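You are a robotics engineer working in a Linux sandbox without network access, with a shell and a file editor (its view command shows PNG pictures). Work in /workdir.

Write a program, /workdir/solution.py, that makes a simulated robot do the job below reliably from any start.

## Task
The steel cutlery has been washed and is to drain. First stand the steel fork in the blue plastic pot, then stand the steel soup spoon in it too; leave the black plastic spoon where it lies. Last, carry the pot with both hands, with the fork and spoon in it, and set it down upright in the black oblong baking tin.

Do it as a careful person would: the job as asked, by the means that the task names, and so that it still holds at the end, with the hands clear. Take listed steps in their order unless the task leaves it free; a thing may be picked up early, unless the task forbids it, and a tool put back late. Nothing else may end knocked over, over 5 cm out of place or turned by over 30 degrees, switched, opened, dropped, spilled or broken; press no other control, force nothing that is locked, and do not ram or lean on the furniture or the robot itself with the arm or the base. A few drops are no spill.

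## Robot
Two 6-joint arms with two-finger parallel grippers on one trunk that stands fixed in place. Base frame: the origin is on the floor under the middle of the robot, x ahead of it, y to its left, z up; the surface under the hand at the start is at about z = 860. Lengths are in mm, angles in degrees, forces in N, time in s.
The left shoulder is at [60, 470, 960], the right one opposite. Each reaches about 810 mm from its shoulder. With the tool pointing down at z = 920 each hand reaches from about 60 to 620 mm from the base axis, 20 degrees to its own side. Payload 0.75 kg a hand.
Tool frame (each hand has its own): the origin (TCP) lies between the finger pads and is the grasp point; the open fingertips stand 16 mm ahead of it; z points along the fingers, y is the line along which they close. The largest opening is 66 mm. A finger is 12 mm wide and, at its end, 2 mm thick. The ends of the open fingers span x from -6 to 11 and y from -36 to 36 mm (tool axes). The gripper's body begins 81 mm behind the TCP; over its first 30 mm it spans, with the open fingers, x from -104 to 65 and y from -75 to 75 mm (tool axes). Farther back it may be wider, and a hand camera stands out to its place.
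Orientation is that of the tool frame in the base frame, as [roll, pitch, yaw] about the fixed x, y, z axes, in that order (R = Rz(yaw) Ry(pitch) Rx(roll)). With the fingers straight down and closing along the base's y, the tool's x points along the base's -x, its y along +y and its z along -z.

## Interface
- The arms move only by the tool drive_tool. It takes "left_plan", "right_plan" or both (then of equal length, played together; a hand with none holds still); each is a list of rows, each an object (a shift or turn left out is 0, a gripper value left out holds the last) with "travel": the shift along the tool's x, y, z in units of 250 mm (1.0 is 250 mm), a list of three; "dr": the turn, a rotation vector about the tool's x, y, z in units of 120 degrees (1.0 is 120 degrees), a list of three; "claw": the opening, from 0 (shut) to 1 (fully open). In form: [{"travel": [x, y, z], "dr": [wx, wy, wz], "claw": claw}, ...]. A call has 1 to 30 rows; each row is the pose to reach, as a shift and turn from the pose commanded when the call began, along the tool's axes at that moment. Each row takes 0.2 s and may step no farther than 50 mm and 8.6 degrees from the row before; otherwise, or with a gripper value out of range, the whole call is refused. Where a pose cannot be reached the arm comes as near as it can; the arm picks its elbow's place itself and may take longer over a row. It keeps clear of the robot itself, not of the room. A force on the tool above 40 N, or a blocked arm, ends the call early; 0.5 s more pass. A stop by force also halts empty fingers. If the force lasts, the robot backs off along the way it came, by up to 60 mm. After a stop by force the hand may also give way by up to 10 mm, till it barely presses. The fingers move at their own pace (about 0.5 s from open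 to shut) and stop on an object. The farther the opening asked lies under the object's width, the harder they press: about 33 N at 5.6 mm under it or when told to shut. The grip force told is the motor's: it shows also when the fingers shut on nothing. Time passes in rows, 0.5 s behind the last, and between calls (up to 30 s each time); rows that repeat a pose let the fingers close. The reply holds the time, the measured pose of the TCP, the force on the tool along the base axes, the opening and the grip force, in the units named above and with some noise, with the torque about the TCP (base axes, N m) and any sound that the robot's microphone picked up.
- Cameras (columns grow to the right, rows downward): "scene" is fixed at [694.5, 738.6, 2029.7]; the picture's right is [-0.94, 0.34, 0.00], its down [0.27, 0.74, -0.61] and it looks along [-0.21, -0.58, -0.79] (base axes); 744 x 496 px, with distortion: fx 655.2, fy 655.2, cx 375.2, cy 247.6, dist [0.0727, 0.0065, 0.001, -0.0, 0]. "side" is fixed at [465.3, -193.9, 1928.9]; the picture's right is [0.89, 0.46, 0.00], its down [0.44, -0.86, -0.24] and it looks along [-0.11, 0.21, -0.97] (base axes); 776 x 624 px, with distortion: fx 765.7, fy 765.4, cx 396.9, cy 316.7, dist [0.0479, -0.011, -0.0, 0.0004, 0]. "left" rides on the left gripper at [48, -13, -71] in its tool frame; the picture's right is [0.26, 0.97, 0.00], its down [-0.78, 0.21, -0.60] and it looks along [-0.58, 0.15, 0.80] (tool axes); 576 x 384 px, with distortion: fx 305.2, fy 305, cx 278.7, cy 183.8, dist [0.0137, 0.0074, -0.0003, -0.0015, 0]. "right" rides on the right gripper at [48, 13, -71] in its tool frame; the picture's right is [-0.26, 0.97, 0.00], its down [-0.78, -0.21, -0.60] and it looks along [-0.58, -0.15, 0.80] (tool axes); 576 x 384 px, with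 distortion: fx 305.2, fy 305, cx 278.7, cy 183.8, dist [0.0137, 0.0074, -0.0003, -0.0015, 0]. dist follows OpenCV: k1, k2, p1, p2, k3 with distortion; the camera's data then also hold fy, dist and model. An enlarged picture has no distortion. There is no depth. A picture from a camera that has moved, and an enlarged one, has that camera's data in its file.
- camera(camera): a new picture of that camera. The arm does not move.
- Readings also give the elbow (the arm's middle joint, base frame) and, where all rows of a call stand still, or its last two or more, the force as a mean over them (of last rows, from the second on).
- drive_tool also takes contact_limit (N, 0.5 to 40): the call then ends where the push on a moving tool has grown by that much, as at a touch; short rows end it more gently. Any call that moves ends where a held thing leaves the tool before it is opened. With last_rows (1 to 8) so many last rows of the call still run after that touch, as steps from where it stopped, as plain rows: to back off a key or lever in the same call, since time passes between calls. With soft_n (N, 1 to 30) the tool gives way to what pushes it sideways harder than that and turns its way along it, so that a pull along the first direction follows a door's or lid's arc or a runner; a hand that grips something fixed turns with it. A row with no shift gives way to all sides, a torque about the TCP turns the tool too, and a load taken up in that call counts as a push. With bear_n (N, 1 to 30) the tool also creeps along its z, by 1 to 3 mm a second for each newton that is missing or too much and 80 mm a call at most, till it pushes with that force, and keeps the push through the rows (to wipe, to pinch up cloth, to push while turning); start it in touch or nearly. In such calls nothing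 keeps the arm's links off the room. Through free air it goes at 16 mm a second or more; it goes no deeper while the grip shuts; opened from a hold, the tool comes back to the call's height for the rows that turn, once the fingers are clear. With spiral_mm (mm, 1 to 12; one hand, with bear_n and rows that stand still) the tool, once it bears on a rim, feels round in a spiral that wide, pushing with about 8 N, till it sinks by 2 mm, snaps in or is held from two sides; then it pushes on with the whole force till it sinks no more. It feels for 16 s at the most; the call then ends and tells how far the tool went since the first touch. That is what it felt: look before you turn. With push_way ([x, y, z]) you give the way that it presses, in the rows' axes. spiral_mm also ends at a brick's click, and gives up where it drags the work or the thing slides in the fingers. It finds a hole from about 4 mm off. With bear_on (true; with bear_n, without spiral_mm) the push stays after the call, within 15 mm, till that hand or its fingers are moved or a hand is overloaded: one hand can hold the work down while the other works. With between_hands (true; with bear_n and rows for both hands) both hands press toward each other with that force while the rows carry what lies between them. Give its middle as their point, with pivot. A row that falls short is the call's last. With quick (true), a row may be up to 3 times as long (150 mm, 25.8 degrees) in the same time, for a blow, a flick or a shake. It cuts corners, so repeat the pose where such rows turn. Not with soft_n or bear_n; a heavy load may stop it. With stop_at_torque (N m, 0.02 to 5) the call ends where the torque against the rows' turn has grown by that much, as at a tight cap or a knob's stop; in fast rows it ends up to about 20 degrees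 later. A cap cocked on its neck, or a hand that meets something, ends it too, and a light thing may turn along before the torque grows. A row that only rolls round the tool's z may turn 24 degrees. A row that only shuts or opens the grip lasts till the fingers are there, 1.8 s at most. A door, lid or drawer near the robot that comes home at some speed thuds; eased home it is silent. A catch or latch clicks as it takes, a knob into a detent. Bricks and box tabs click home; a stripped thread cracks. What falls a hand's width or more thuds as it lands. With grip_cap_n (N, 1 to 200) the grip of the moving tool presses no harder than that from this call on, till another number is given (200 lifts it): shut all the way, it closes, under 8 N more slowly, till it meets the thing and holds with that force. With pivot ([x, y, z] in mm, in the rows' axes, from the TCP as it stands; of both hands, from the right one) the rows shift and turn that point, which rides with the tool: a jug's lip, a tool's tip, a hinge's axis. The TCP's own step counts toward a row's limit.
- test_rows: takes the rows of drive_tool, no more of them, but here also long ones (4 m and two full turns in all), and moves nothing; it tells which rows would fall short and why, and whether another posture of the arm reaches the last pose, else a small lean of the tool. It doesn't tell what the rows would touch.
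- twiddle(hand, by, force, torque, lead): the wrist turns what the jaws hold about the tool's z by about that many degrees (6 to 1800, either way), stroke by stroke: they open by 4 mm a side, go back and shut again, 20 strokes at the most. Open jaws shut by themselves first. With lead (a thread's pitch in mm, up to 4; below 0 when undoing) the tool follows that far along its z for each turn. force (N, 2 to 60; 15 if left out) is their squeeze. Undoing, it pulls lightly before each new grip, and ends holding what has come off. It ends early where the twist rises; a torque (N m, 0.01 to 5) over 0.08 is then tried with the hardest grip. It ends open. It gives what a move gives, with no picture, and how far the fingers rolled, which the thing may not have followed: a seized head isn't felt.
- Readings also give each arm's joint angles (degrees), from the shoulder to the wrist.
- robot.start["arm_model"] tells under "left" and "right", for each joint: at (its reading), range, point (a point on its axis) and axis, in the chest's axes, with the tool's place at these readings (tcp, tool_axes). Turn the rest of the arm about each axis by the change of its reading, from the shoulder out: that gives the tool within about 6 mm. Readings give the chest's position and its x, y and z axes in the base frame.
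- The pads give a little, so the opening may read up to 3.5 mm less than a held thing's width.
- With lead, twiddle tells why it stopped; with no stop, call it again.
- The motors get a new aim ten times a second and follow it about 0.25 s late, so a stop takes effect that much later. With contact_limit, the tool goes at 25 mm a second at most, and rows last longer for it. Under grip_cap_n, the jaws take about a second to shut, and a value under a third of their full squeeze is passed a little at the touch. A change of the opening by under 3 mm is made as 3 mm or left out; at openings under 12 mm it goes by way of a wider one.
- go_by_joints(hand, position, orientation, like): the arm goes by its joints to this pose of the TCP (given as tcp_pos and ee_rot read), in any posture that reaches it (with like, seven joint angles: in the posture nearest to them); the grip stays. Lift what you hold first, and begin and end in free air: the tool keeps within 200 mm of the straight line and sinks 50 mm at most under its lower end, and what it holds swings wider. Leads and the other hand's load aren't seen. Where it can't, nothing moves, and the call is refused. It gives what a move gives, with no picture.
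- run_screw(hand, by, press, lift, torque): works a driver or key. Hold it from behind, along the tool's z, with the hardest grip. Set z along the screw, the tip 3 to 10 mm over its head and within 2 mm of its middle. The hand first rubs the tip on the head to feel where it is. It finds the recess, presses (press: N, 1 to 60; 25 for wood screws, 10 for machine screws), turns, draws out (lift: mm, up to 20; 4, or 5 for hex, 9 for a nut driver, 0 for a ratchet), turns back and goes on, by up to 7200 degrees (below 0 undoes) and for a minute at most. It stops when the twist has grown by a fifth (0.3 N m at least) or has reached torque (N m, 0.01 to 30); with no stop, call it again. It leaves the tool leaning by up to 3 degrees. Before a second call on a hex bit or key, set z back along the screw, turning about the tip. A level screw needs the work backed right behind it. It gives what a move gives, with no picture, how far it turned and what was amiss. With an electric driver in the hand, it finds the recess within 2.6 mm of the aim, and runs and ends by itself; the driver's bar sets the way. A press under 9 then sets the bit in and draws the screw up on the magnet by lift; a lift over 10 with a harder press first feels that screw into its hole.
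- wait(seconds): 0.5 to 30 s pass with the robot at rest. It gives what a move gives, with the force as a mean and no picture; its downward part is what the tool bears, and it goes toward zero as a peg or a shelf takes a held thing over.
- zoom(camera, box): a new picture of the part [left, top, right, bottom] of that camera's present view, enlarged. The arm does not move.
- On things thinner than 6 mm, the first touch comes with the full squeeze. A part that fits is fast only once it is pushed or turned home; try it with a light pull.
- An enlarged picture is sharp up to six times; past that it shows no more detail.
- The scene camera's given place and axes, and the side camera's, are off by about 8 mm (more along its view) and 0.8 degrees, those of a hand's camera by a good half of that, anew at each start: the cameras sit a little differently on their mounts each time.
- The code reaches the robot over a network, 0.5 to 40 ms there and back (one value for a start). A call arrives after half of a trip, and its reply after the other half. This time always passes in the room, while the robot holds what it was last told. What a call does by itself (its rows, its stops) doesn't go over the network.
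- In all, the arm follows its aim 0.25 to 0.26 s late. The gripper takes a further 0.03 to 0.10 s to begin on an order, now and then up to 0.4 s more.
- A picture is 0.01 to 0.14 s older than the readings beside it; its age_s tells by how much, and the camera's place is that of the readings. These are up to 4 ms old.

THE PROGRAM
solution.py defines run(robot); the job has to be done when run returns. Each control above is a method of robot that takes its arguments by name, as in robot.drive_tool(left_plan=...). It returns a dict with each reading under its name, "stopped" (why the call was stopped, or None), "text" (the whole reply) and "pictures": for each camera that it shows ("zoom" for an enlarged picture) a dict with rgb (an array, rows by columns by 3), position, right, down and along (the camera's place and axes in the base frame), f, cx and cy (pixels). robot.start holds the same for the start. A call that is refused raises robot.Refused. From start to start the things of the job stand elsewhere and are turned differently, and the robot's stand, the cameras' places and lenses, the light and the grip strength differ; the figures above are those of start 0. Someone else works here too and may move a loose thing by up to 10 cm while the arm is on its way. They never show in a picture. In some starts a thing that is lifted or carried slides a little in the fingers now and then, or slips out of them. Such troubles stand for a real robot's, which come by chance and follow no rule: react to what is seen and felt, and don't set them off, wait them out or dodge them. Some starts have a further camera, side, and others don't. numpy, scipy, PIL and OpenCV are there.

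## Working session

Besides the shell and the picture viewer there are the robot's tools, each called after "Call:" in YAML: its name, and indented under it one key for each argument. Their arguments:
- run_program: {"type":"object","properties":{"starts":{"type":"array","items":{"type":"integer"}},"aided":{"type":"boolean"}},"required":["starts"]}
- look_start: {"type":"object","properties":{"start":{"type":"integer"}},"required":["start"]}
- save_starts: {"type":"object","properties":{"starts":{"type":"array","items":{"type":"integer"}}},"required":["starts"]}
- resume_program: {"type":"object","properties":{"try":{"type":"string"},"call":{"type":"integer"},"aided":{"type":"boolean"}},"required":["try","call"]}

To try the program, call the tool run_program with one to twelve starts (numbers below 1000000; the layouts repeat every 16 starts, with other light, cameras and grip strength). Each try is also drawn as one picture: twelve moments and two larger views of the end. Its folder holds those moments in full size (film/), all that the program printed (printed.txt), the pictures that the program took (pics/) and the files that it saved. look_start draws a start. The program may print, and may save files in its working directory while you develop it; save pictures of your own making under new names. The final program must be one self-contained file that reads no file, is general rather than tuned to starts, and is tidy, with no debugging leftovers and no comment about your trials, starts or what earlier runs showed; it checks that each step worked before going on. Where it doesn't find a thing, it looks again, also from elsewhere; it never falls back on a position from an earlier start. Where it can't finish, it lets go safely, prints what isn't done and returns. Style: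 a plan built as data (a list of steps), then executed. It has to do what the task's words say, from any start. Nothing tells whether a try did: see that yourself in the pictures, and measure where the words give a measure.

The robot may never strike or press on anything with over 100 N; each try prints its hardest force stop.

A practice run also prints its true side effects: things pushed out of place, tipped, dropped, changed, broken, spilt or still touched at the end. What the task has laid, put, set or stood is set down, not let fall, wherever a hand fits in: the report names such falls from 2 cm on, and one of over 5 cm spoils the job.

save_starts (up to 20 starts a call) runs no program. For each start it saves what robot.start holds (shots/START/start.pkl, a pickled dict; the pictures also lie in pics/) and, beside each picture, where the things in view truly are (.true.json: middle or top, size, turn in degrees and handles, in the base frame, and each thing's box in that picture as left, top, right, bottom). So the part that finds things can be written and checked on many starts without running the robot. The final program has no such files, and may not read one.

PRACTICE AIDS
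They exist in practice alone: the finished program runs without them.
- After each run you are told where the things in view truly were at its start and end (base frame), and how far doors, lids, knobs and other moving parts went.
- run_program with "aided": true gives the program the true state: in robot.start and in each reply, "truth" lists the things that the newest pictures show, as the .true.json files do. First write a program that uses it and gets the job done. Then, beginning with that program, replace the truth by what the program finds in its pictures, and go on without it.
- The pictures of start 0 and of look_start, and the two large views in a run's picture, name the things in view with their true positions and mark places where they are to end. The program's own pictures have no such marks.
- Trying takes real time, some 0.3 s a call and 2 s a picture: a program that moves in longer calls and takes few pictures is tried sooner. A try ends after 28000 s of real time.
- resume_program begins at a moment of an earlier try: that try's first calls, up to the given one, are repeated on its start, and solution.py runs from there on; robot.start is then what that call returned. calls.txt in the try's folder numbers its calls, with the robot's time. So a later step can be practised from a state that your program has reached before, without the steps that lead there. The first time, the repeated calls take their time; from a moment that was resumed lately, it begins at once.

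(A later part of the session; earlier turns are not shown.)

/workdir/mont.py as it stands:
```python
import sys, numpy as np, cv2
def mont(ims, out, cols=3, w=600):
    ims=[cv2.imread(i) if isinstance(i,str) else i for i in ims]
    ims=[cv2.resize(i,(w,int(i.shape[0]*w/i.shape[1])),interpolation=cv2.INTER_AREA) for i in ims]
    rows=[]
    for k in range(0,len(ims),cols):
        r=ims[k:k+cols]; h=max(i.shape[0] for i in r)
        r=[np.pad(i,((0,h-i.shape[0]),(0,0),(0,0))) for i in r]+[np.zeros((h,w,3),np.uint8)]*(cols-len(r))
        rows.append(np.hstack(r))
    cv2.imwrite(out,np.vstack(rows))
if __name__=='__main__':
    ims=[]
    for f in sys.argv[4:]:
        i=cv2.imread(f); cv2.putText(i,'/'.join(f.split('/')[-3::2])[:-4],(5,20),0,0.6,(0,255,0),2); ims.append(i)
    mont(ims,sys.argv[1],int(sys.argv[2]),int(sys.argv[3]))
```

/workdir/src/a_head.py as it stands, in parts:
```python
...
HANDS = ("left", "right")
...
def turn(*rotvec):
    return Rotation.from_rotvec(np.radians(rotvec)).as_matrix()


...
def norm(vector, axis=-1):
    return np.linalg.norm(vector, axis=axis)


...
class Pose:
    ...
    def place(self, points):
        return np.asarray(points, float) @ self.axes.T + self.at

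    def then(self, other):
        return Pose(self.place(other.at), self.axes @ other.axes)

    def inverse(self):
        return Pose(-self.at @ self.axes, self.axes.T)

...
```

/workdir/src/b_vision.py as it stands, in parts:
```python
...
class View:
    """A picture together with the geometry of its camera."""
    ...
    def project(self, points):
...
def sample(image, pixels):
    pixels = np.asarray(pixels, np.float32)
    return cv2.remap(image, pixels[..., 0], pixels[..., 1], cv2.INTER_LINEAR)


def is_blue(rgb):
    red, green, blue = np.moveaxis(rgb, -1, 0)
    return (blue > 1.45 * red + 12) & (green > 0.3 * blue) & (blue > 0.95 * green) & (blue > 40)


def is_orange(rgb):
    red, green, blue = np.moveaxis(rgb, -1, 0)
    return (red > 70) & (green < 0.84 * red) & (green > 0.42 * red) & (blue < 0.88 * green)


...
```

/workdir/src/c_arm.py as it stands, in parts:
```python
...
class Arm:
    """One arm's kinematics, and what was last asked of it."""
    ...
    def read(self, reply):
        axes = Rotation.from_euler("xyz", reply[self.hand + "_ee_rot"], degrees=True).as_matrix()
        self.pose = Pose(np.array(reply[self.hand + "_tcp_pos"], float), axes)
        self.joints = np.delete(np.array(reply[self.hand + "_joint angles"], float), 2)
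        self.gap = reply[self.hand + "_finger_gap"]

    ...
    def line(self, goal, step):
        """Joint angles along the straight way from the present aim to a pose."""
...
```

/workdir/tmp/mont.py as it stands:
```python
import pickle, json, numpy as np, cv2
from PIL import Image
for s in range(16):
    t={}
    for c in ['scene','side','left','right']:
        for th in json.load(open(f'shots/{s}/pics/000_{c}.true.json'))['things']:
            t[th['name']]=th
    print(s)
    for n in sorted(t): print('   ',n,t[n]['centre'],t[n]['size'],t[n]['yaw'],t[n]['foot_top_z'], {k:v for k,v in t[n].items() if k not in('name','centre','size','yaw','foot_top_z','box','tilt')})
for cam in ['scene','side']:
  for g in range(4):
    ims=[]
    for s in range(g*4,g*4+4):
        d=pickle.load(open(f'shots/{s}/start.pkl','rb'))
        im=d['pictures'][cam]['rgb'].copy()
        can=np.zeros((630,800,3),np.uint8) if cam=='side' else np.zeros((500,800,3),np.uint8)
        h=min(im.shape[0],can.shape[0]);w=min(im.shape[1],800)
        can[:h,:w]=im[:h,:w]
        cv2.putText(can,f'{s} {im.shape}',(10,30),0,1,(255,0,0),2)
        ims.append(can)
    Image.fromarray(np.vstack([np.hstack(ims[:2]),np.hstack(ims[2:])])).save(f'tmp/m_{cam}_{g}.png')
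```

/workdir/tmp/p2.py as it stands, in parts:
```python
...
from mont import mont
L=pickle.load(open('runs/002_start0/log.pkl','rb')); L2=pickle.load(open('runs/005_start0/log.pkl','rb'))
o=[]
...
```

```bash
cd /workdir && python3 mont.py tmp/a.png 3 576 runs/002_start0/pics/012_left.png runs/002_start0/pics/014_left.png runs/002_start0/pics/017_left.png runs/002_start0/pics/034_left.png runs/002_start0/pics/039_left.png runs/002_start0/pics/044_left.png runs/005_start0/pics/008_left.png runs/005_start0/pics/016_left.png runs/005_start0/pics/029_right.png; cat runs/002_start0/printed.txt | cut -c1-220 | head -60
```

```text
[{'name': 'fork', 'centre': [294.0, 180.0, 863.0], 'size': [190.0, 20.0, 8.0], 'yaw': -90.0, 'tilt': 1, 'foot_top_z': [857.0, 868.0]}, {'name': 'cutlery pot', 'centre': [372.0, 57.0, 918.0], 'size': [96.0, 91.0, 115.0], 
time: 1.7
left_tcp_pos: [253.3, 429.1, 1126.8]
left_ee_rot: [179.7, -1.2, 179.8]
left_contact_force: [9.7, -3.0, 8.2]
left_wrist_torque: [0.18, 0.35, 0.08]
left_finger_gap: 66.0
left_gripper_force: 0.1
left_joint angles: [12.1, -28.1, 0.0, 103.9, -0.1, 105.6, 11.8]
left_elbow: [-27.1, 489.1, 1253.1]
right_tcp_pos: [279.4, -79.1, 1159.1]
right_ee_rot: [-179.6, -0.5, -179.8]
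right_contact_force: [6.2, 11.6, 10.2]
right_wrist_torque: [-0.26, 0.07, -0.02]
right_finger_gap: 66.0
right_gripper_force: 0.0
right_joint angles: [60.6, 30.5, 0.0, 24.9, 0.3, 125.3, 60.6]
right_elbow: [159.9, -293.0, 1187.9]
chest position: [0.0, -0.2, 960.1]
chest axes: [[1.0, 0.0001, 0.0], [-0.0001, 1.0, 0.0], [0.0, 0.0, 1.0]]
 left t=1.7 p=[ 253.3  429.1 1126.8] dp=[ 3.3 -0.9 -3.2] dR=[ 0.3  1.2 -0.2] F=[9.7, -3.0, 8.2] T=[0.18, 0.35, 0.08] gap=66.0 g=0.1 q=[12.1, -28.1, 0.0, 103.9, -0.1, 105.6, 11.8] stop=None
 right t=4.0 p=[ 252.4 -428.9 1127.2] dp=[ 2.4  1.1 -2.8] dR=[-0.3  1.3  0.2] F=[9.9, 2.8, 9.6] T=[-0.07, 0.3, 0.01] gap=66.0 g=0.0 q=[12.1, -28.2, 0.0, 103.8, 0.0, 105.7, 11.8] stop=None
5.72 times; it has an f, cx and cy of its own
{'position': array([ 465.3, -193.9, 1928.9]), 'right': array([0.9, 0.5, 0. ]), 'down': array([ 0.4, -0.9, -0.2]), 'along': array([-0.1,  0.2, -1. ]), 'f': 4376.8, 'cx': 261.8, 'cy': 392.5, 'age_s': 0.085, 'rgb': (628, 77
200 left t=7.5 p=[ 291.2  242.9 1058.9] dp=[-2.8  2.9 -1.1] dR=[0.6 0.7 0.6] F=[-8.6, 10.1, -4.7] T=[0.28, 0.3, 0.03] gap=40.0 g=0.0 q=[44.4, -6.1, 0.0, 97.3, 0.1, 89.8, -45.0] stop=None
120 left t=8.9 p=[291.  241.7 982. ] dp=[-3.   1.7  2. ] dR=[-0.   0.   0.3] F=[-0.1, -0.2, 6.3] T=[0.25, 0.36, 0.06] gap=40.0 g=0.1 q=[44.7, -4.4, 0.0, 110.2, 0.0, 74.2, -45.0] stop=None
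60 left t=10.0 p=[292.6 239.5 921. ] dp=[-1.4 -0.5  1. ] dR=[0.1 0.1 0.2] F=[-0.2, -1.3, 7.1] T=[0.26, 0.34, 0.08] gap=40.0 g=0.1 q=[44.8, 0.4, 0.0, 117.1, -0.1, 62.5, -45.1] stop=None
time: 10.0
left_tcp_pos: [292.6, 239.5, 921.0]
left_ee_rot: [-179.9, -0.1, 90.2]
left_contact_force: [-0.2, -1.3, 7.1]
left_wrist_torque: [0.26, 0.34, 0.08]
left_finger_gap: 40.0
left_gripper_force: 0.1
left_joint angles: [44.8, 0.4, 0.0, 117.1, -0.1, 62.5, -45.1]
left_elbow: [103.9, 426.1, 1260.1]
right_tcp_pos: [252.0, -429.3, 1126.1]
right_ee_rot: [-179.7, -1.3, -179.9]
right_contact_force: [8.1, 2.4, 4.6]
right_wrist_torque: [-0.06, 0.23, 0.03]
right_finger_gap: 66.0
right_gripper_force: 0.1
right_joint angles: [11.9, -28.3, 0.0, 104.1, 0.0, 105.6, 11.8]
right_elbow: [-27.9, -489.0, 1252.0]
left joints allow a turn about the tool's z of: [130.0, -220.0]
chest position: [0.0, -0.2, 960.1]
chest axes: [[1.0, 0.0, 0.0], [0.0, 1.0, 0.0], [0.0, 0.0, 1.0]] dict_keys([])
40 left t=11.0 p=[293.  239.2 900.7] dp=[-1.  -0.8  0.7] dR=[0.1 0.  0.2] F=[0.0, -2.7, 6.7] T=[0.21, 0.35, 0.07] gap=40.0 g=0.1 q=[44.7, 2.5, 0.0, 119.0, -0.1, 58.7, -45.1] stop=None
37 left t=11.9 p=[293.8 239.3 898. ] dp=[-0.2 -0.7  1. ] dR=[-0.   0.   0.2] F=[-0.6, -2.3, 6.6] T=[0.22, 0.36, 0.07] gap=40.0 g=0.0 q=[44.7, 2.8, 0.0, 119.2, -0.1, 58.1, -45.2] stop=None
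34 left t=12.8 p=[293.6 239.7 894.2] dp=[-0.4 -0.3  0.2] dR=[0.1 0.  0.2] F=[-0.4, -1.6, 6.6] T=[0.25, 0.36, 0.08] gap=40.0 g=0.0 q=[44.6, 3.1, 0.0, 119.6, -0.1, 57.3, -45.2] stop=None
31 left t=13.7 p=[293.3 240.1 890.4] dp=[-0.7  0.1 -0.6] dR=[0.1 0.1 0.2] F=[1.6, -1.0, 7.0] T=[0.28, 0.35, 0.04] gap=40.0 g=0.1 q=[44.6, 3.5, 0.0, 120.0, -0.1, 56.7, -45.2] stop=None
28 left t=14.7 p=[293.6 239.8 887.7] dp=[-0.4 -0.2 -0.3] dR=[0.1 0.  0.2] F=[1.0, -1.7, 7.4] T=[0.24, 0.38, 0.09] gap=40.0 g=0.0 q=[44.6, 3.9, 0.0, 120.2, -0.1, 56.1, -45.2] stop=None
25 left t=15.6 p=[293.1 240.3 885. ] dp=[-0.9  0.3  0. ] dR=[0.1 0.  0.2] F=[0.8, -2.1, 6.7] T=[0.23, 0.35, 0.05] gap=40.0 g=0.1 q=[44.6, 4.1, 0.0, 120.5, -0.1, 55.5, -45.2] stop=None
22 left t=16.5 p=[293.6 239.6 882.3] dp=[-0.4 -0.4  0.3] dR=[0.1 0.  0.2] F=[1.9, -1.4, 7.6] T=[0.23, 0.34, 0.05] gap=40.0 g=0.3 q=[44.6, 4.5, 0.0, 120.6, -0.1, 55.0, -45.2] stop=None
19 left t=17.4 p=[294.  239.5 879.2] dp=[ 0.  -0.5  0.2] dR=[0.1 0.  0.2] F=[0.9, -1.2, 7.5] T=[0.28, 0.31, 0.09] gap=40.0 g=0.0 q=[44.6, 4.9, 0.0, 120.8, -0.1, 54.4, -45.2] stop=None
16 left t=18.4 p=[294.3 239.2 876.4] dp=[ 0.3 -0.8  0.4] dR=[0.1 0.  0.2] F=[2.5, -0.8, 11.4] T=[0.25, 0.47, 0.09] gap=39.8 g=0.0 q=[44.6, 5.3, 0.0, 120.9, -0.1, 53.9, -45.2] stop=None
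13 left t=19.3 p=[294.6 239.3 876.4] dp=[ 0.6 -0.7  3.4] dR=[-0.   0.   0.2] F=[3.8, -4.0, 18.7] T=[0.36, 0.74, 0.0] gap=40.2 g=1.0 q=[44.5, 5.3, 0.0, 120.9, -0.1, 53.8, -45.3] stop=None
10 left t=20.2 p=[294.8 239.3 876.4] dp=[ 0.8 -0.7  6.4] dR=[-0.1 -0.2  0.2] F=[2.8, -1.8, 25.3] T=[0.47, 0.99, 0.05] gap=40.7 g=1.2 q=[44.5, 5.1, 0.0, 121.1, -0.1, 53.6, -45.3] stop=None
7 left t=21.1 p=[294.7 239.4 876.4] dp=[ 0.7 -0.6  9.4] dR=[-0.2 -0.4  0.1] F=[0.7, 1.0, 33.5] T=[0.56, 1.21, -0.01] gap=40.9 g=2.4 q=[44.5, 5.1, 0.0, 121.2, -0.1, 53.4, -45.3] stop=None
STOPPED time: 22.2
```

View /workdir/tmp/a.png

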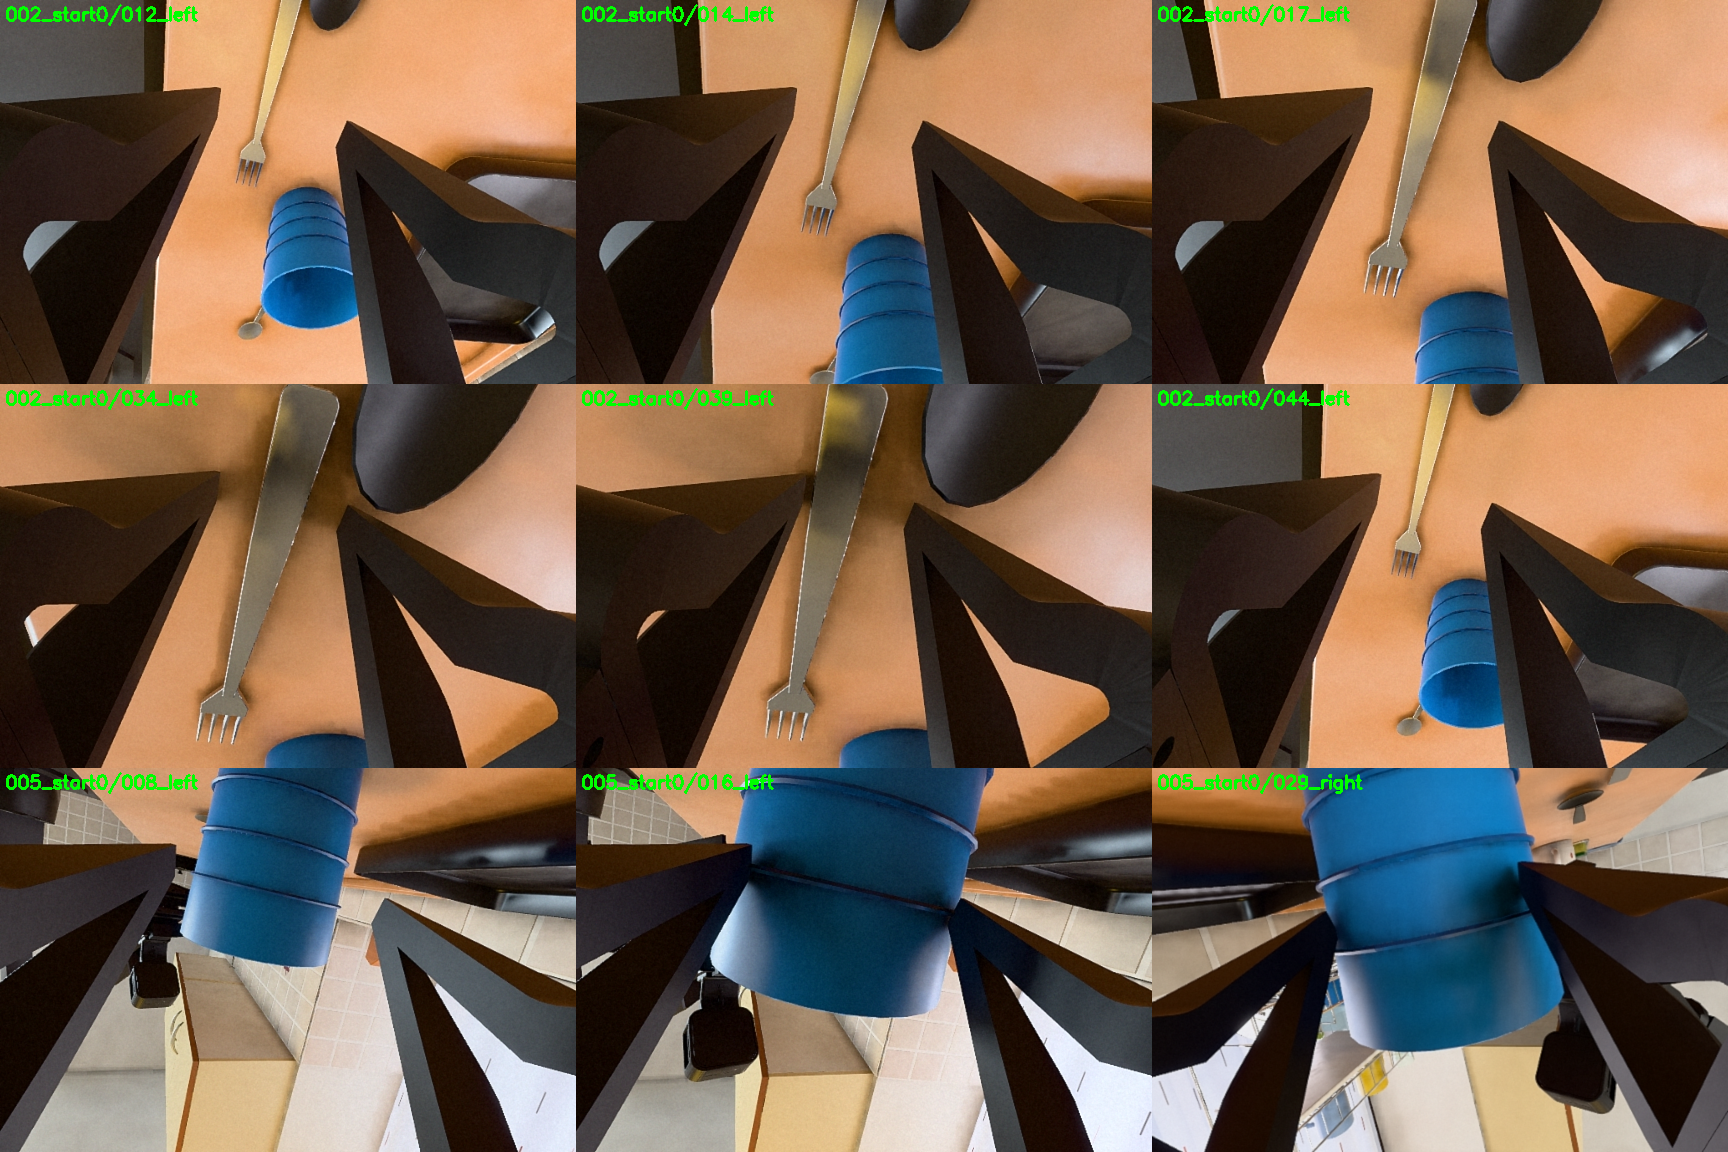

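```bash
cd /workdir && cat > tmp/tips.py <<'EOF'
import sys,pickle; sys.path.insert(0,'.')
exec(open('src/a_head.py').read()+open('src/b_vision.py').read()+open('src/c_arm.py').read())
from mont import mont
ims=[]
for s in range(16):
    d=pickle.load(open(f'shots/{s}/start.pkl','rb'))
    for h in HANDS:
        im=d['pictures'][h]['rgb'][:260,:,::-1].copy()
        im=(255*(im/255.)**0.6).astype(np.uint8)
        ims.append(im)
mont(ims[:20],'tmp/a.png',4,480)
EOF
python3 tmp/tips.py
```

```text
(no output)
```

View /workdir/tmp/a.png

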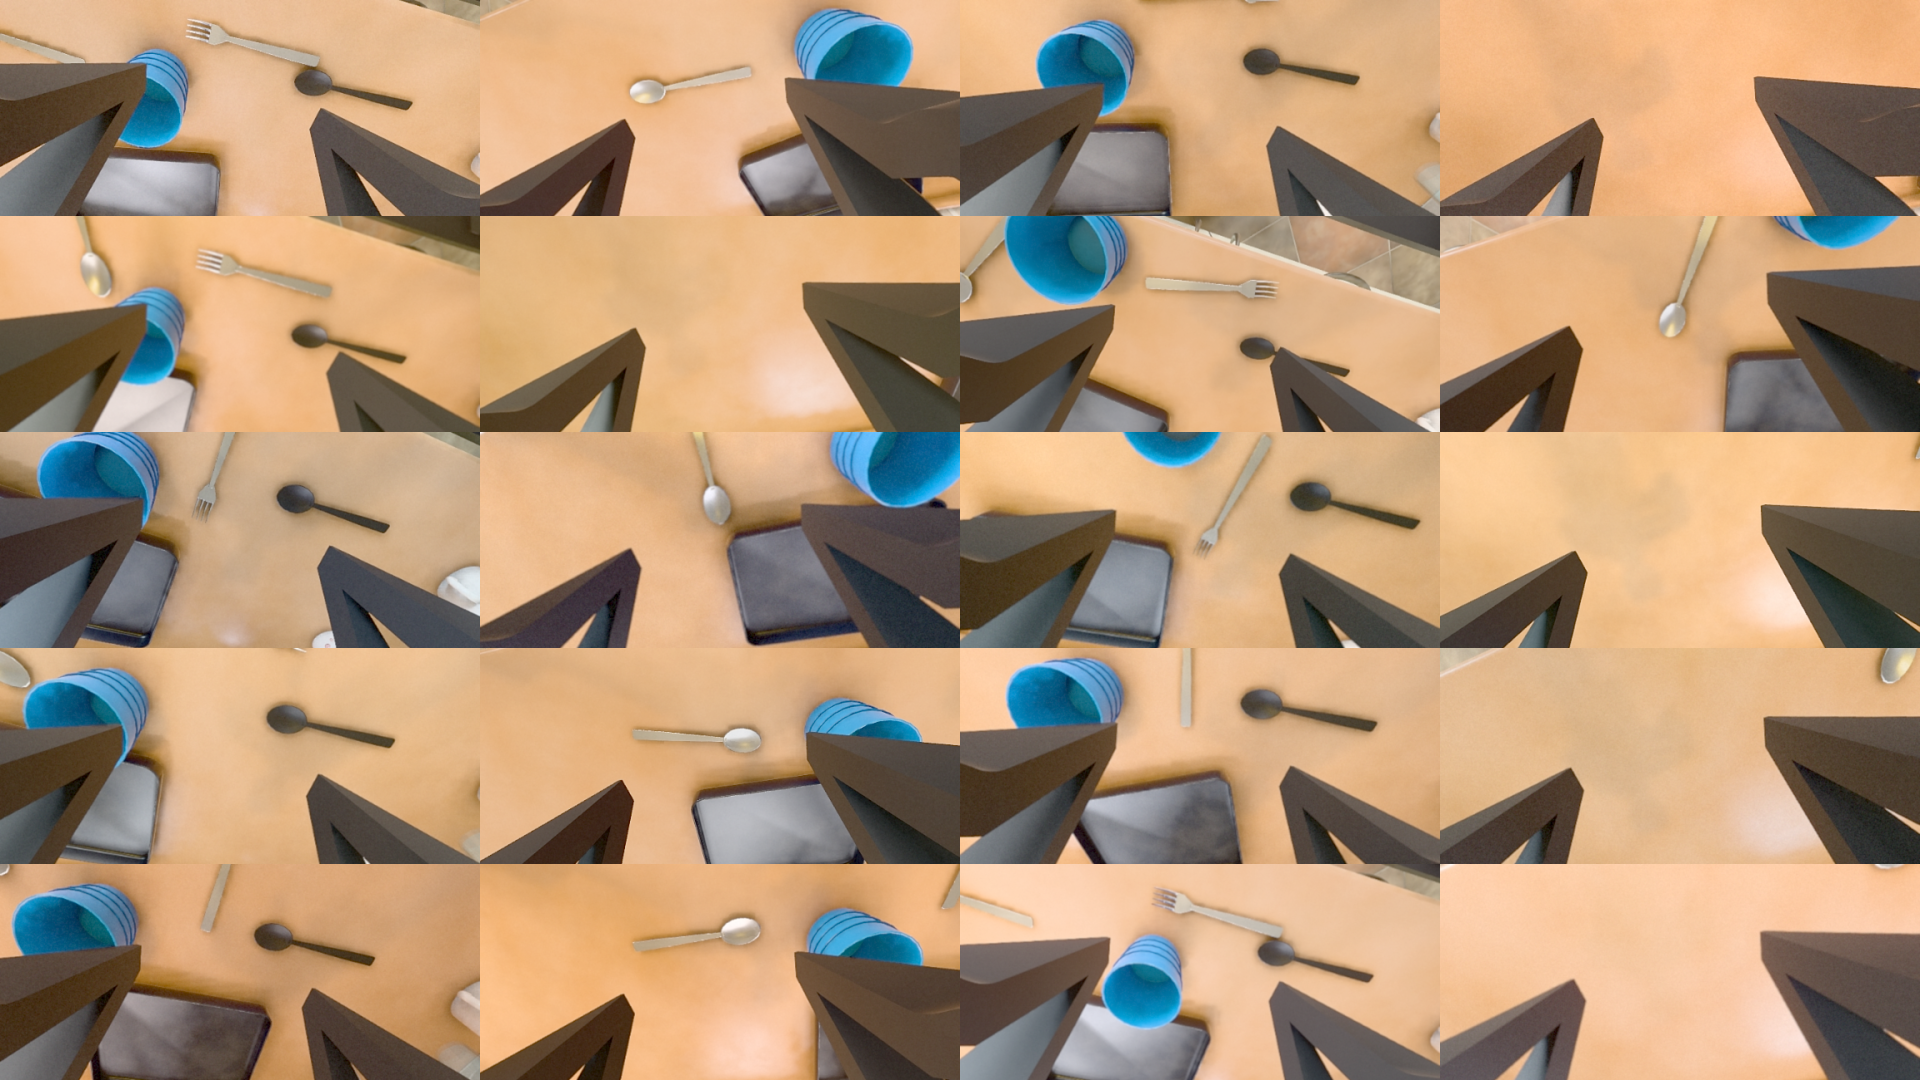

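```bash
cd /workdir && cat > tmp/fb.py <<'EOF'
import sys,pickle; sys.path.insert(0,'.')
exec(open('src/a_head.py').read()+open('src/b_vision.py').read()+open('src/c_arm.py').read())
np.set_printoptions(precision=2,suppress=True,linewidth=170)
from mont import mont
data=[]
for s in range(16):
    d=pickle.load(open(f'shots/{s}/start.pkl','rb'))
    for h in HANDS:
        arm=Arm(h,d); data.append((f'{s}{h[0]}',View(d['pictures'][h]),arm.pose,arm.gap))
log=pickle.load(open('runs/002_start0/log.pkl','rb'))
for i in (8,9,10):
    r=log[i]['read']; P=Pose(np.array(r['left_tcp_pos']),Rotation.from_euler('xyz',r['left_ee_rot'],degrees=True).as_matrix())
    data.append(('0l',View(log[i]['pic']),P,r['left_finger_gap']))
# edge points: dark next to orange/blue
def edgepts(v):
    rgb=cv2.GaussianBlur(v.rgb,(0,0),0.7); m=rgb.max(2)
    bright=((is_orange(rgb)&(rgb[...,0]>130))|(is_blue(rgb)&(rgb[...,2]>110))).astype(np.uint8)
    dark=(m<105).astype(np.uint8)
    e=cv2.Canny(m.astype(np.uint8),60,120)>0
    k=np.ones((7,7),np.uint8)
    e&=(cv2.dilate(bright,k)>0)&(cv2.dilate(dark,k)>0)
    gx,gy=cv2.Sobel(m,cv2.CV_32F,1,0),cv2.Sobel(m,cv2.CV_32F,0,1)
    yy,xx=np.nonzero(e); n=np.stack([gx[e],gy[e]],1); n/=norm(n)[:,None]
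    p=np.stack([xx,yy],1).astype(float); g=np.hypot(gx,gy)
    a,b,c=[sample(g,(p+k*n)[None])[0] for k in (-1,0,1)]
    p+=n*np.clip((a-c)/(2*(a-2*b+c)-1e-6),-1,1)[:,None]
    return p,n
E=[edgepts(v) for _,v,_,_ in data]
def poly(m,side,gap):
    U=(m[0],m[1],-14); A=(m[2],m[3],16+m[8]); B=(m[4],m[5],16+m[8]); L=(m[6],m[7],-14)
    return np.array([(x,side*(gap/2+y),z) for x,y,z in (U,A,B,L)])
def segs(m,c,v,P,gap):
    S=[]
    T=P.then(Pose(c[:3]+np.array([48,0,-71])-turn(*c[3:])@np.array([48,0,-71.]),turn(*c[3:])))
    for side in (-1,1):
        q=poly(m,side,gap)
        pts=np.vstack([np.linspace(q[0],q[1],7)[:-1],q[1:2],np.linspace(q[2],q[3],7)])
        px=v.project(T.place(pts))
        if side==1: px=px[::-1]
        S+=list(zip(px[:-1],px[1:]))
    return np.array(S)
def dist(S,p,n,assign=None):
    a,b=S[:,0],S[:,1]; d=b-a; l=norm(d); u=d/l[:,None]; o=u[:,::-1]*[1,-1]
    if assign is not None: return ((p-a[assign])*o[assign]).sum(1)
    r=p[:,None]-a; t=(r*u).sum(-1); s=(r*o).sum(-1)
    D=np.hypot(s,np.maximum(np.maximum(-t,t-l),0)*2)+100*((n@o.T)<0.85)
    return D.argmin(1),D.min(1)
m=np.array([12,15,6,2,-6,0,-17,2.5,0.]); C={k:np.zeros(6) for k,*_ in data}
sp=np.array([4,4,4,.45,.45,.45])
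def fit1(i,c,thr):
    k,v,P,gap=data[i]; p,n=E[i]
    for t in thr:
        j,D=dist(segs(m,c,v,P,gap),p,n); ok=D<t
        if ok.sum()<10: return c,0
        c=least_squares(lambda c:np.r_[np.tanh(dist(segs(m,c,v,P,gap),p[ok],n[ok],j[ok])/(t/2))*2,c/sp],c).x
    return c,ok.sum()
for it in range(4):
    for i in range(32):
        starts=[C[data[i][0]]]+([np.array([a,b,0,0,0,0.]) for a in (-5,5) for b in (-4,4)] if it<2 else [])
        C[data[i][0]]=max((fit1(i,c,[25,12,6,3] if it<2 else [4,2]) for c in starts),key=lambda r:r[1])[0]
    keys=list(C)
    for t in ([8,4] if it<2 else [2]):
        A=[]
        for i,(k,v,P,gap) in enumerate(data):
            j,D=dist(segs(m,C[k],v,P,gap),*E[i]); ok=np.nonzero(D<t)[0][::3]; A.append((E[i][0][ok],E[i][1][ok],j[ok]))
        def f(x):
            mm=x[:9]; cc=x[9:].reshape(-1,6); r=[]
            for i,(k,v,P,gap) in enumerate(data): r.append(dist(segs(mm,cc[keys.index(k)],v,P,gap),*A[i])/1.0)
            return np.concatenate(r+[(cc/sp).ravel(),[mm[5]/0.3,mm[8]/1.0]])
        from scipy.sparse import lil_matrix
        x0=np.r_[m,np.ravel([C[k] for k in keys])]; J=lil_matrix((len(f(x0)),len(x0))); o=0
        for i,(k,*_) in enumerate(data):
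            n=len(A[i][0]); J[o:o+n,:9]=1; q=9+6*keys.index(k); J[o:o+n,q:q+6]=1; o+=n
        for q in range(len(x0)-9): J[o+q,9+q]=1
        J[-2:,:9]=1
        R=least_squares(f,x0,jac_sparsity=J,loss='soft_l1',max_nfev=25,x_scale='jac'); m=R.x[:9]; C=dict(zip(keys,R.x[9:].reshape(-1,6)))
    print(it,m,np.std(R.fun),np.mean(list(C.values()),0),np.std(list(C.values()),0))
ims=[]
for i,(k,v,P,gap) in enumerate(data):
    S=segs(m,C[k],v,P,gap); j,D=dist(S,*E[i]); print(k,gap,C[k],(D<1.5).sum(),P.inverse().place(v.eye))
    im=(255*(v.rgb/255)**0.7).astype(np.uint8)[...,::-1].copy()
    for a,b in S: cv2.line(im,tuple((a*16).astype(int)),tuple((b*16).astype(int)),(0,255,0),1,cv2.LINE_AA,4)
    ims.append(im[:300])
mont(ims[:8]+ims[-1:],'tmp/a.png',3,576)
EOF
time python3 tmp/fb.py
```

```text
0 [ 14.56  15.83   8.02   1.91  -2.83   1.8  -13.52   4.54   2.07] 0.4423166991510272 [ 0.29 -0.03  1.23  0.01 -0.09  0.07] [4.2  2.25 5.63 0.24 0.42 0.87]
1 [ 14.42  16.     7.77   1.92  -3.03   1.78 -13.9    4.56   2.55] 0.4226148424979544 [ 0.25  0.    1.09  0.01 -0.05 -0.05] [4.15 2.28 5.59 0.25 0.27 0.37]
2 [ 13.96  17.48   6.94   2.63  -4.08   2.51 -15.66   5.49   4.34] 0.30947947029665723 [ 0.27 -0.02  1.06  0.03 -0.04 -0.05] [4.23 2.41 5.61 0.25 0.28 0.37]
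3 [ 13.92  17.57   6.9    2.67  -4.13   2.54 -15.8    5.56   4.4 ] 0.31290524688693966 [ 0.27 -0.03  1.08  0.02 -0.04 -0.06] [4.24 2.42 5.62 0.25 0.28 0.38]
0l 66.0 [2.86 0.4  4.7  0.49 0.51 0.06] 453 [ 47.4  -12.86 -71.63]
0r 66.0 [-2.72 -4.47  9.65  0.03  0.11 -0.47] 384 [ 47.75  12.86 -71.57]
1l 66.1 [-3.1   0.32  0.33  0.02  0.22  0.19] 405 [ 47.38 -12.56 -71.88]
1r 66.1 [-3.55 -1.04 10.43 -0.09  0.22 -0.41] 519 [ 47.98  12.53 -71.21]
2l 66.0 [  2.96   3.52 -10.67  -0.47  -0.22   0.4 ] 555 [ 49.   -12.77 -71.87]
2r 66.0 [ 2.    2.43  8.69  0.07  0.04 -0.8 ] 550 [ 49.44  13.01 -70.88]
3l 66.0 [-3.41  3.61  3.95 -0.39 -0.45  0.41] 431 [ 48.65 -12.46 -71.46]
3r 66.0 [ 9.03  0.12 -6.64  0.1   0.32 -0.77] 615 [ 47.97  12.88 -71.36]
4l 65.9 [ 5.54  0.39 -2.77  0.09 -0.21  0.06] 348 [ 47.55 -12.93 -71.79]
4r 65.9 [ 0.1   0.71  5.14 -0.03  0.02 -0.56] 367 [ 47.8   12.68 -71.18]
5l 65.9 [ 2.35  4.28  0.71  0.01 -0.28  0.09] 444 [ 48.7  -12.85 -71.7 ]
5r 65.9 [ 4.14 -0.93 -3.39 -0.18 -0.21  0.08] 649 [ 47.85  12.96 -71.47]
6l 66.0 [ 3.13 -4.47 -8.76 -0.05 -0.09  0.34] 423 [ 48.48 -12.93 -71.8 ]
6r 66.0 [-0.08  0.43 -5.46  0.45 -0.03 -0.69] 461 [ 48.38  12.71 -71.52]
7l 66.0 [ 2.46  3.39  2.16 -0.13  0.12 -0.23] 456 [ 48.68 -13.26 -71.68]
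7r 66.0 [ 6.8  -0.16 -6.42  0.7  -0.45 -0.39] 700 [ 48.15  12.56 -71.37]
8l 66.0 [-2.85 -2.12  2.59 -0.21  0.35  0.35] 338 [ 48.3  -13.28 -71.48]
8r 66.0 [-2.07 -3.13  1.33 -0.01 -0.51 -0.34] 450 [ 48.45  12.53 -71.68]
9l 65.9 [-0.34  0.83  3.99  0.02  0.36  0.43] 481 [ 47.75 -13.47 -71.95]
9r 65.9 [ 5.52 -1.18 -3.6  -0.06  0.14 -0.15] 642 [ 48.08  12.79 -71.56]
10l 66.0 [-0.72  3.54  0.28 -0.02 -0.08  0.23] 401 [ 48.17 -11.98 -71.46]
10r 66.0 [-5.86 -2.2   1.36 -0.04  0.01 -0.3 ] 570 [ 47.83  12.74 -71.77]
11l 66.0 [-5.73 -2.23  8.42  0.5   0.07  0.21] 482 [ 47.67 -13.41 -71.34]
11r 66.0 [ 1.96 -0.46  0.38 -0.01  0.34 -0.2 ] 609 [ 48.15  12.54 -71.29]
12l 65.9 [-5.62 -2.98 -0.46 -0.22 -0.05  0.13] 359 [ 47.48 -13.32 -72.02]
12r 65.9 [-3.1  -0.24 -2.17  0.38 -0.02  0.13] 616 [ 48.    12.42 -71.15]
13l 66.0 [-4.17 -3.78  5.57  0.23 -0.04  0.17] 458 [ 47.68 -13.43 -71.81]
13r 66.0 [-1.39 -1.83 10.22 -0.17 -0.02  0.04] 424 [ 48.05  12.58 -71.35]
14l 66.0 [10.85  1.6  -6.16  0.01 -0.22  0.08] 366 [ 48.66 -12.31 -72.01]
14r 66.0 [ 0.79 -0.21  7.04 -0.23  0.01 -0.16] 549 [ 48.25  13.01 -71.69]
15l 65.9 [-3.68  3.74  5.86  0.01 -0.37  0.67] 386 [ 48.2  -13.44 -71.43]
15r 65.9 [-3.35  1.05 -1.69 -0.04 -0.78 -0.51] 538 [ 48.3   12.76 -71.2 ]
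0l 40.0 [2.86 0.4  4.7  0.49 0.51 0.06] 318 [ 47.97 -11.98 -71.66]
0l 40.0 [2.86 0.4  4.7  0.49 0.51 0.06] 349 [ 47.76 -11.65 -71.6 ]
0l 40.0 [2.86 0.4  4.7  0.49 0.51 0.06] 343 [ 48.17 -11.96 -71.4 ]
real	0m35.467s
user	0m35.138s
sys	0m0.413s
```

View /workdir/tmp/a.png

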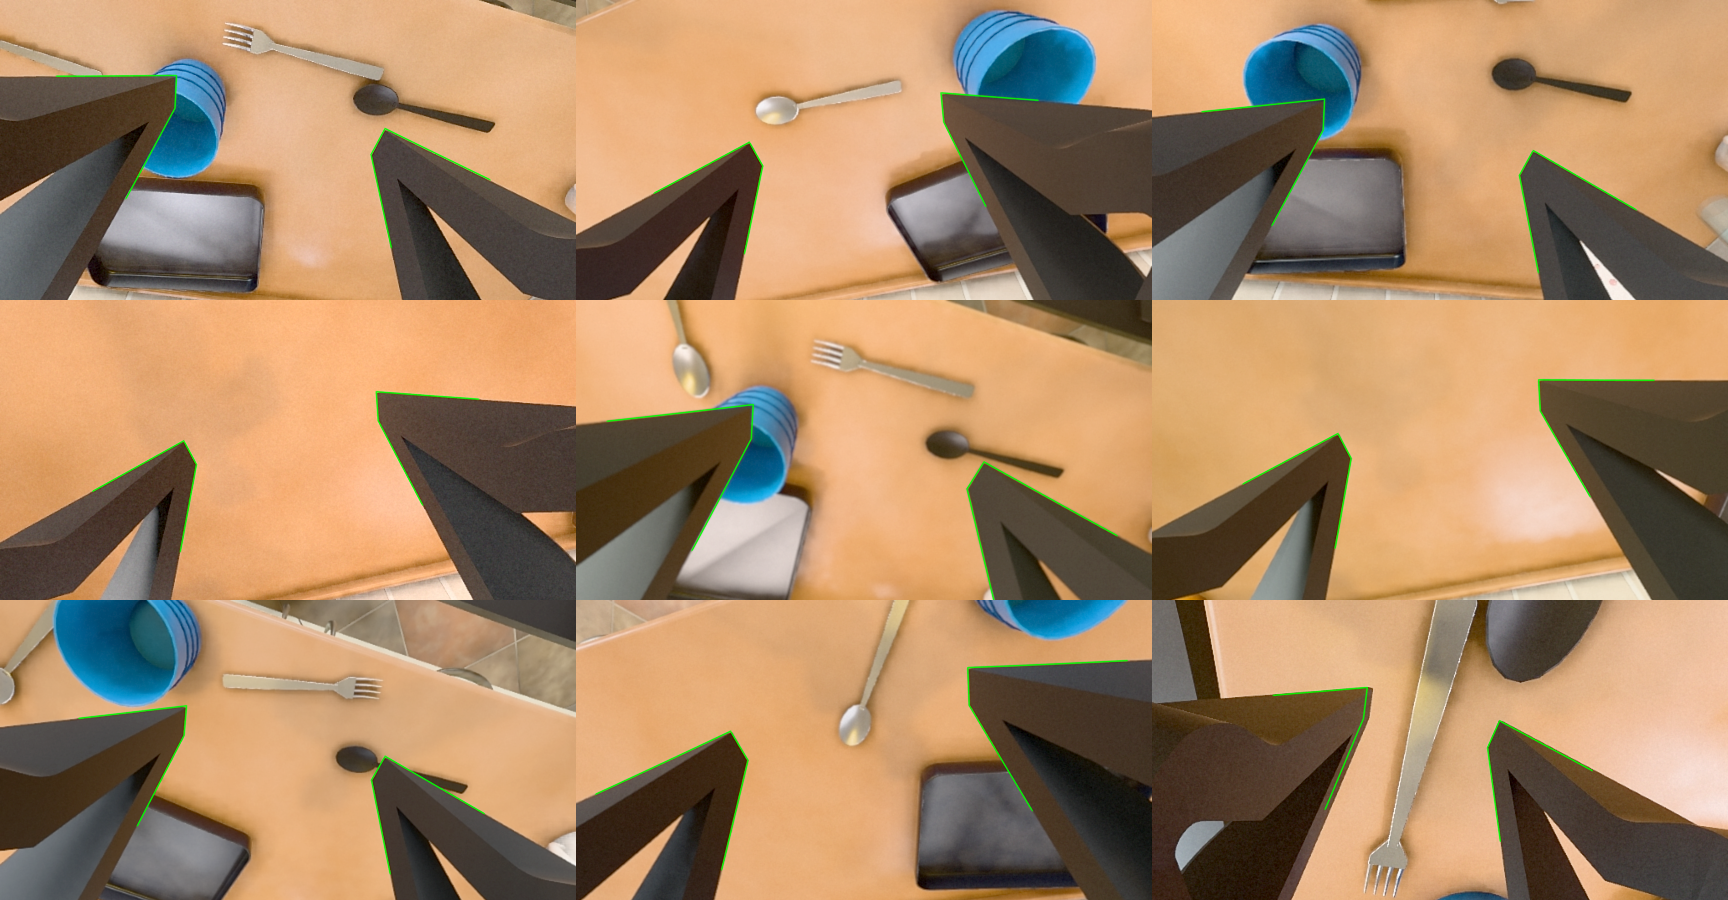

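```bash
cd /workdir && sed -i 's|m=np.array(\[12,15,6,2,-6,0,-17,2.5,0.\])|m=np.array([15,14,8.9,1,-1.6,0.5,-12.5,3.5,0.])|; s|mm\[5\]/0.3,mm\[8\]/1.0\]|mm[5]/0.3,mm[8]/0.002]|; s|for t in (\[8,4\] if it<2 else \[2\])|for t in ([8,5] if it<2 else [4])|' tmp/fb.py && time python3 tmp/fb.py | cut -c1-150 | (head -12; tail -3)
```

```text
0 [ 14.34  14.73   8.25   1.53  -2.4    1.39 -12.61   4.05   0.  ] 0.5341638636497704 [ 0.2  -0.    2.57  0.01 -0.04 -0.05] [4.12 2.3  5.5  0.23 0.26 
1 [ 14.47  14.72   8.45   1.3   -2.14   1.16 -12.5    3.91   0.  ] 0.5501400430443852 [ 0.28 -0.01  1.97  0.01 -0.04 -0.05] [4.12 2.29 5.45 0.23 0.26 
2 [ 14.42  14.83   8.42   1.35  -2.18   1.2  -12.51   3.93   0.  ] 0.4957187882196188 [ 0.27 -0.    2.05  0.02 -0.04 -0.05] [4.13 2.28 5.45 0.24 0.26 
3 [ 14.4   14.83   8.4    1.37  -2.2    1.21 -12.53   3.94   0.  ] 0.4781379466817551 [ 0.28  0.01  2.08  0.02 -0.04 -0.05] [4.13 2.28 5.45 0.25 0.26 
0l 66.0 [2.62 1.47 7.25 0.66 0.32 0.5 ] 329 [ 47.4  -12.86 -71.63]
0r 66.0 [-2.56 -3.86 10.31  0.01  0.06 -0.47] 357 [ 47.75  12.86 -71.57]
1l 66.1 [-2.99 -0.21  1.29  0.02  0.21  0.15] 360 [ 47.38 -12.56 -71.88]
1r 66.1 [-3.46 -0.61 11.03 -0.14  0.26 -0.42] 469 [ 47.98  12.53 -71.21]
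2l 66.0 [ 2.79  3.13 -9.42 -0.37 -0.12  0.44] 511 [ 49.   -12.77 -71.87]
2r 66.0 [ 2.02  2.75  9.4   0.04  0.02 -0.82] 495 [ 49.44  13.01 -70.88]
3l 66.0 [-3.36  3.11  4.75 -0.33 -0.37  0.4 ] 389 [ 48.65 -12.46 -71.46]
3r 66.0 [ 8.83  0.52 -5.32  0.06  0.23 -0.78] 559 [ 47.97  12.88 -71.36]
real	0m27.190s
user	0m27.036s
sys	0m0.303s
```

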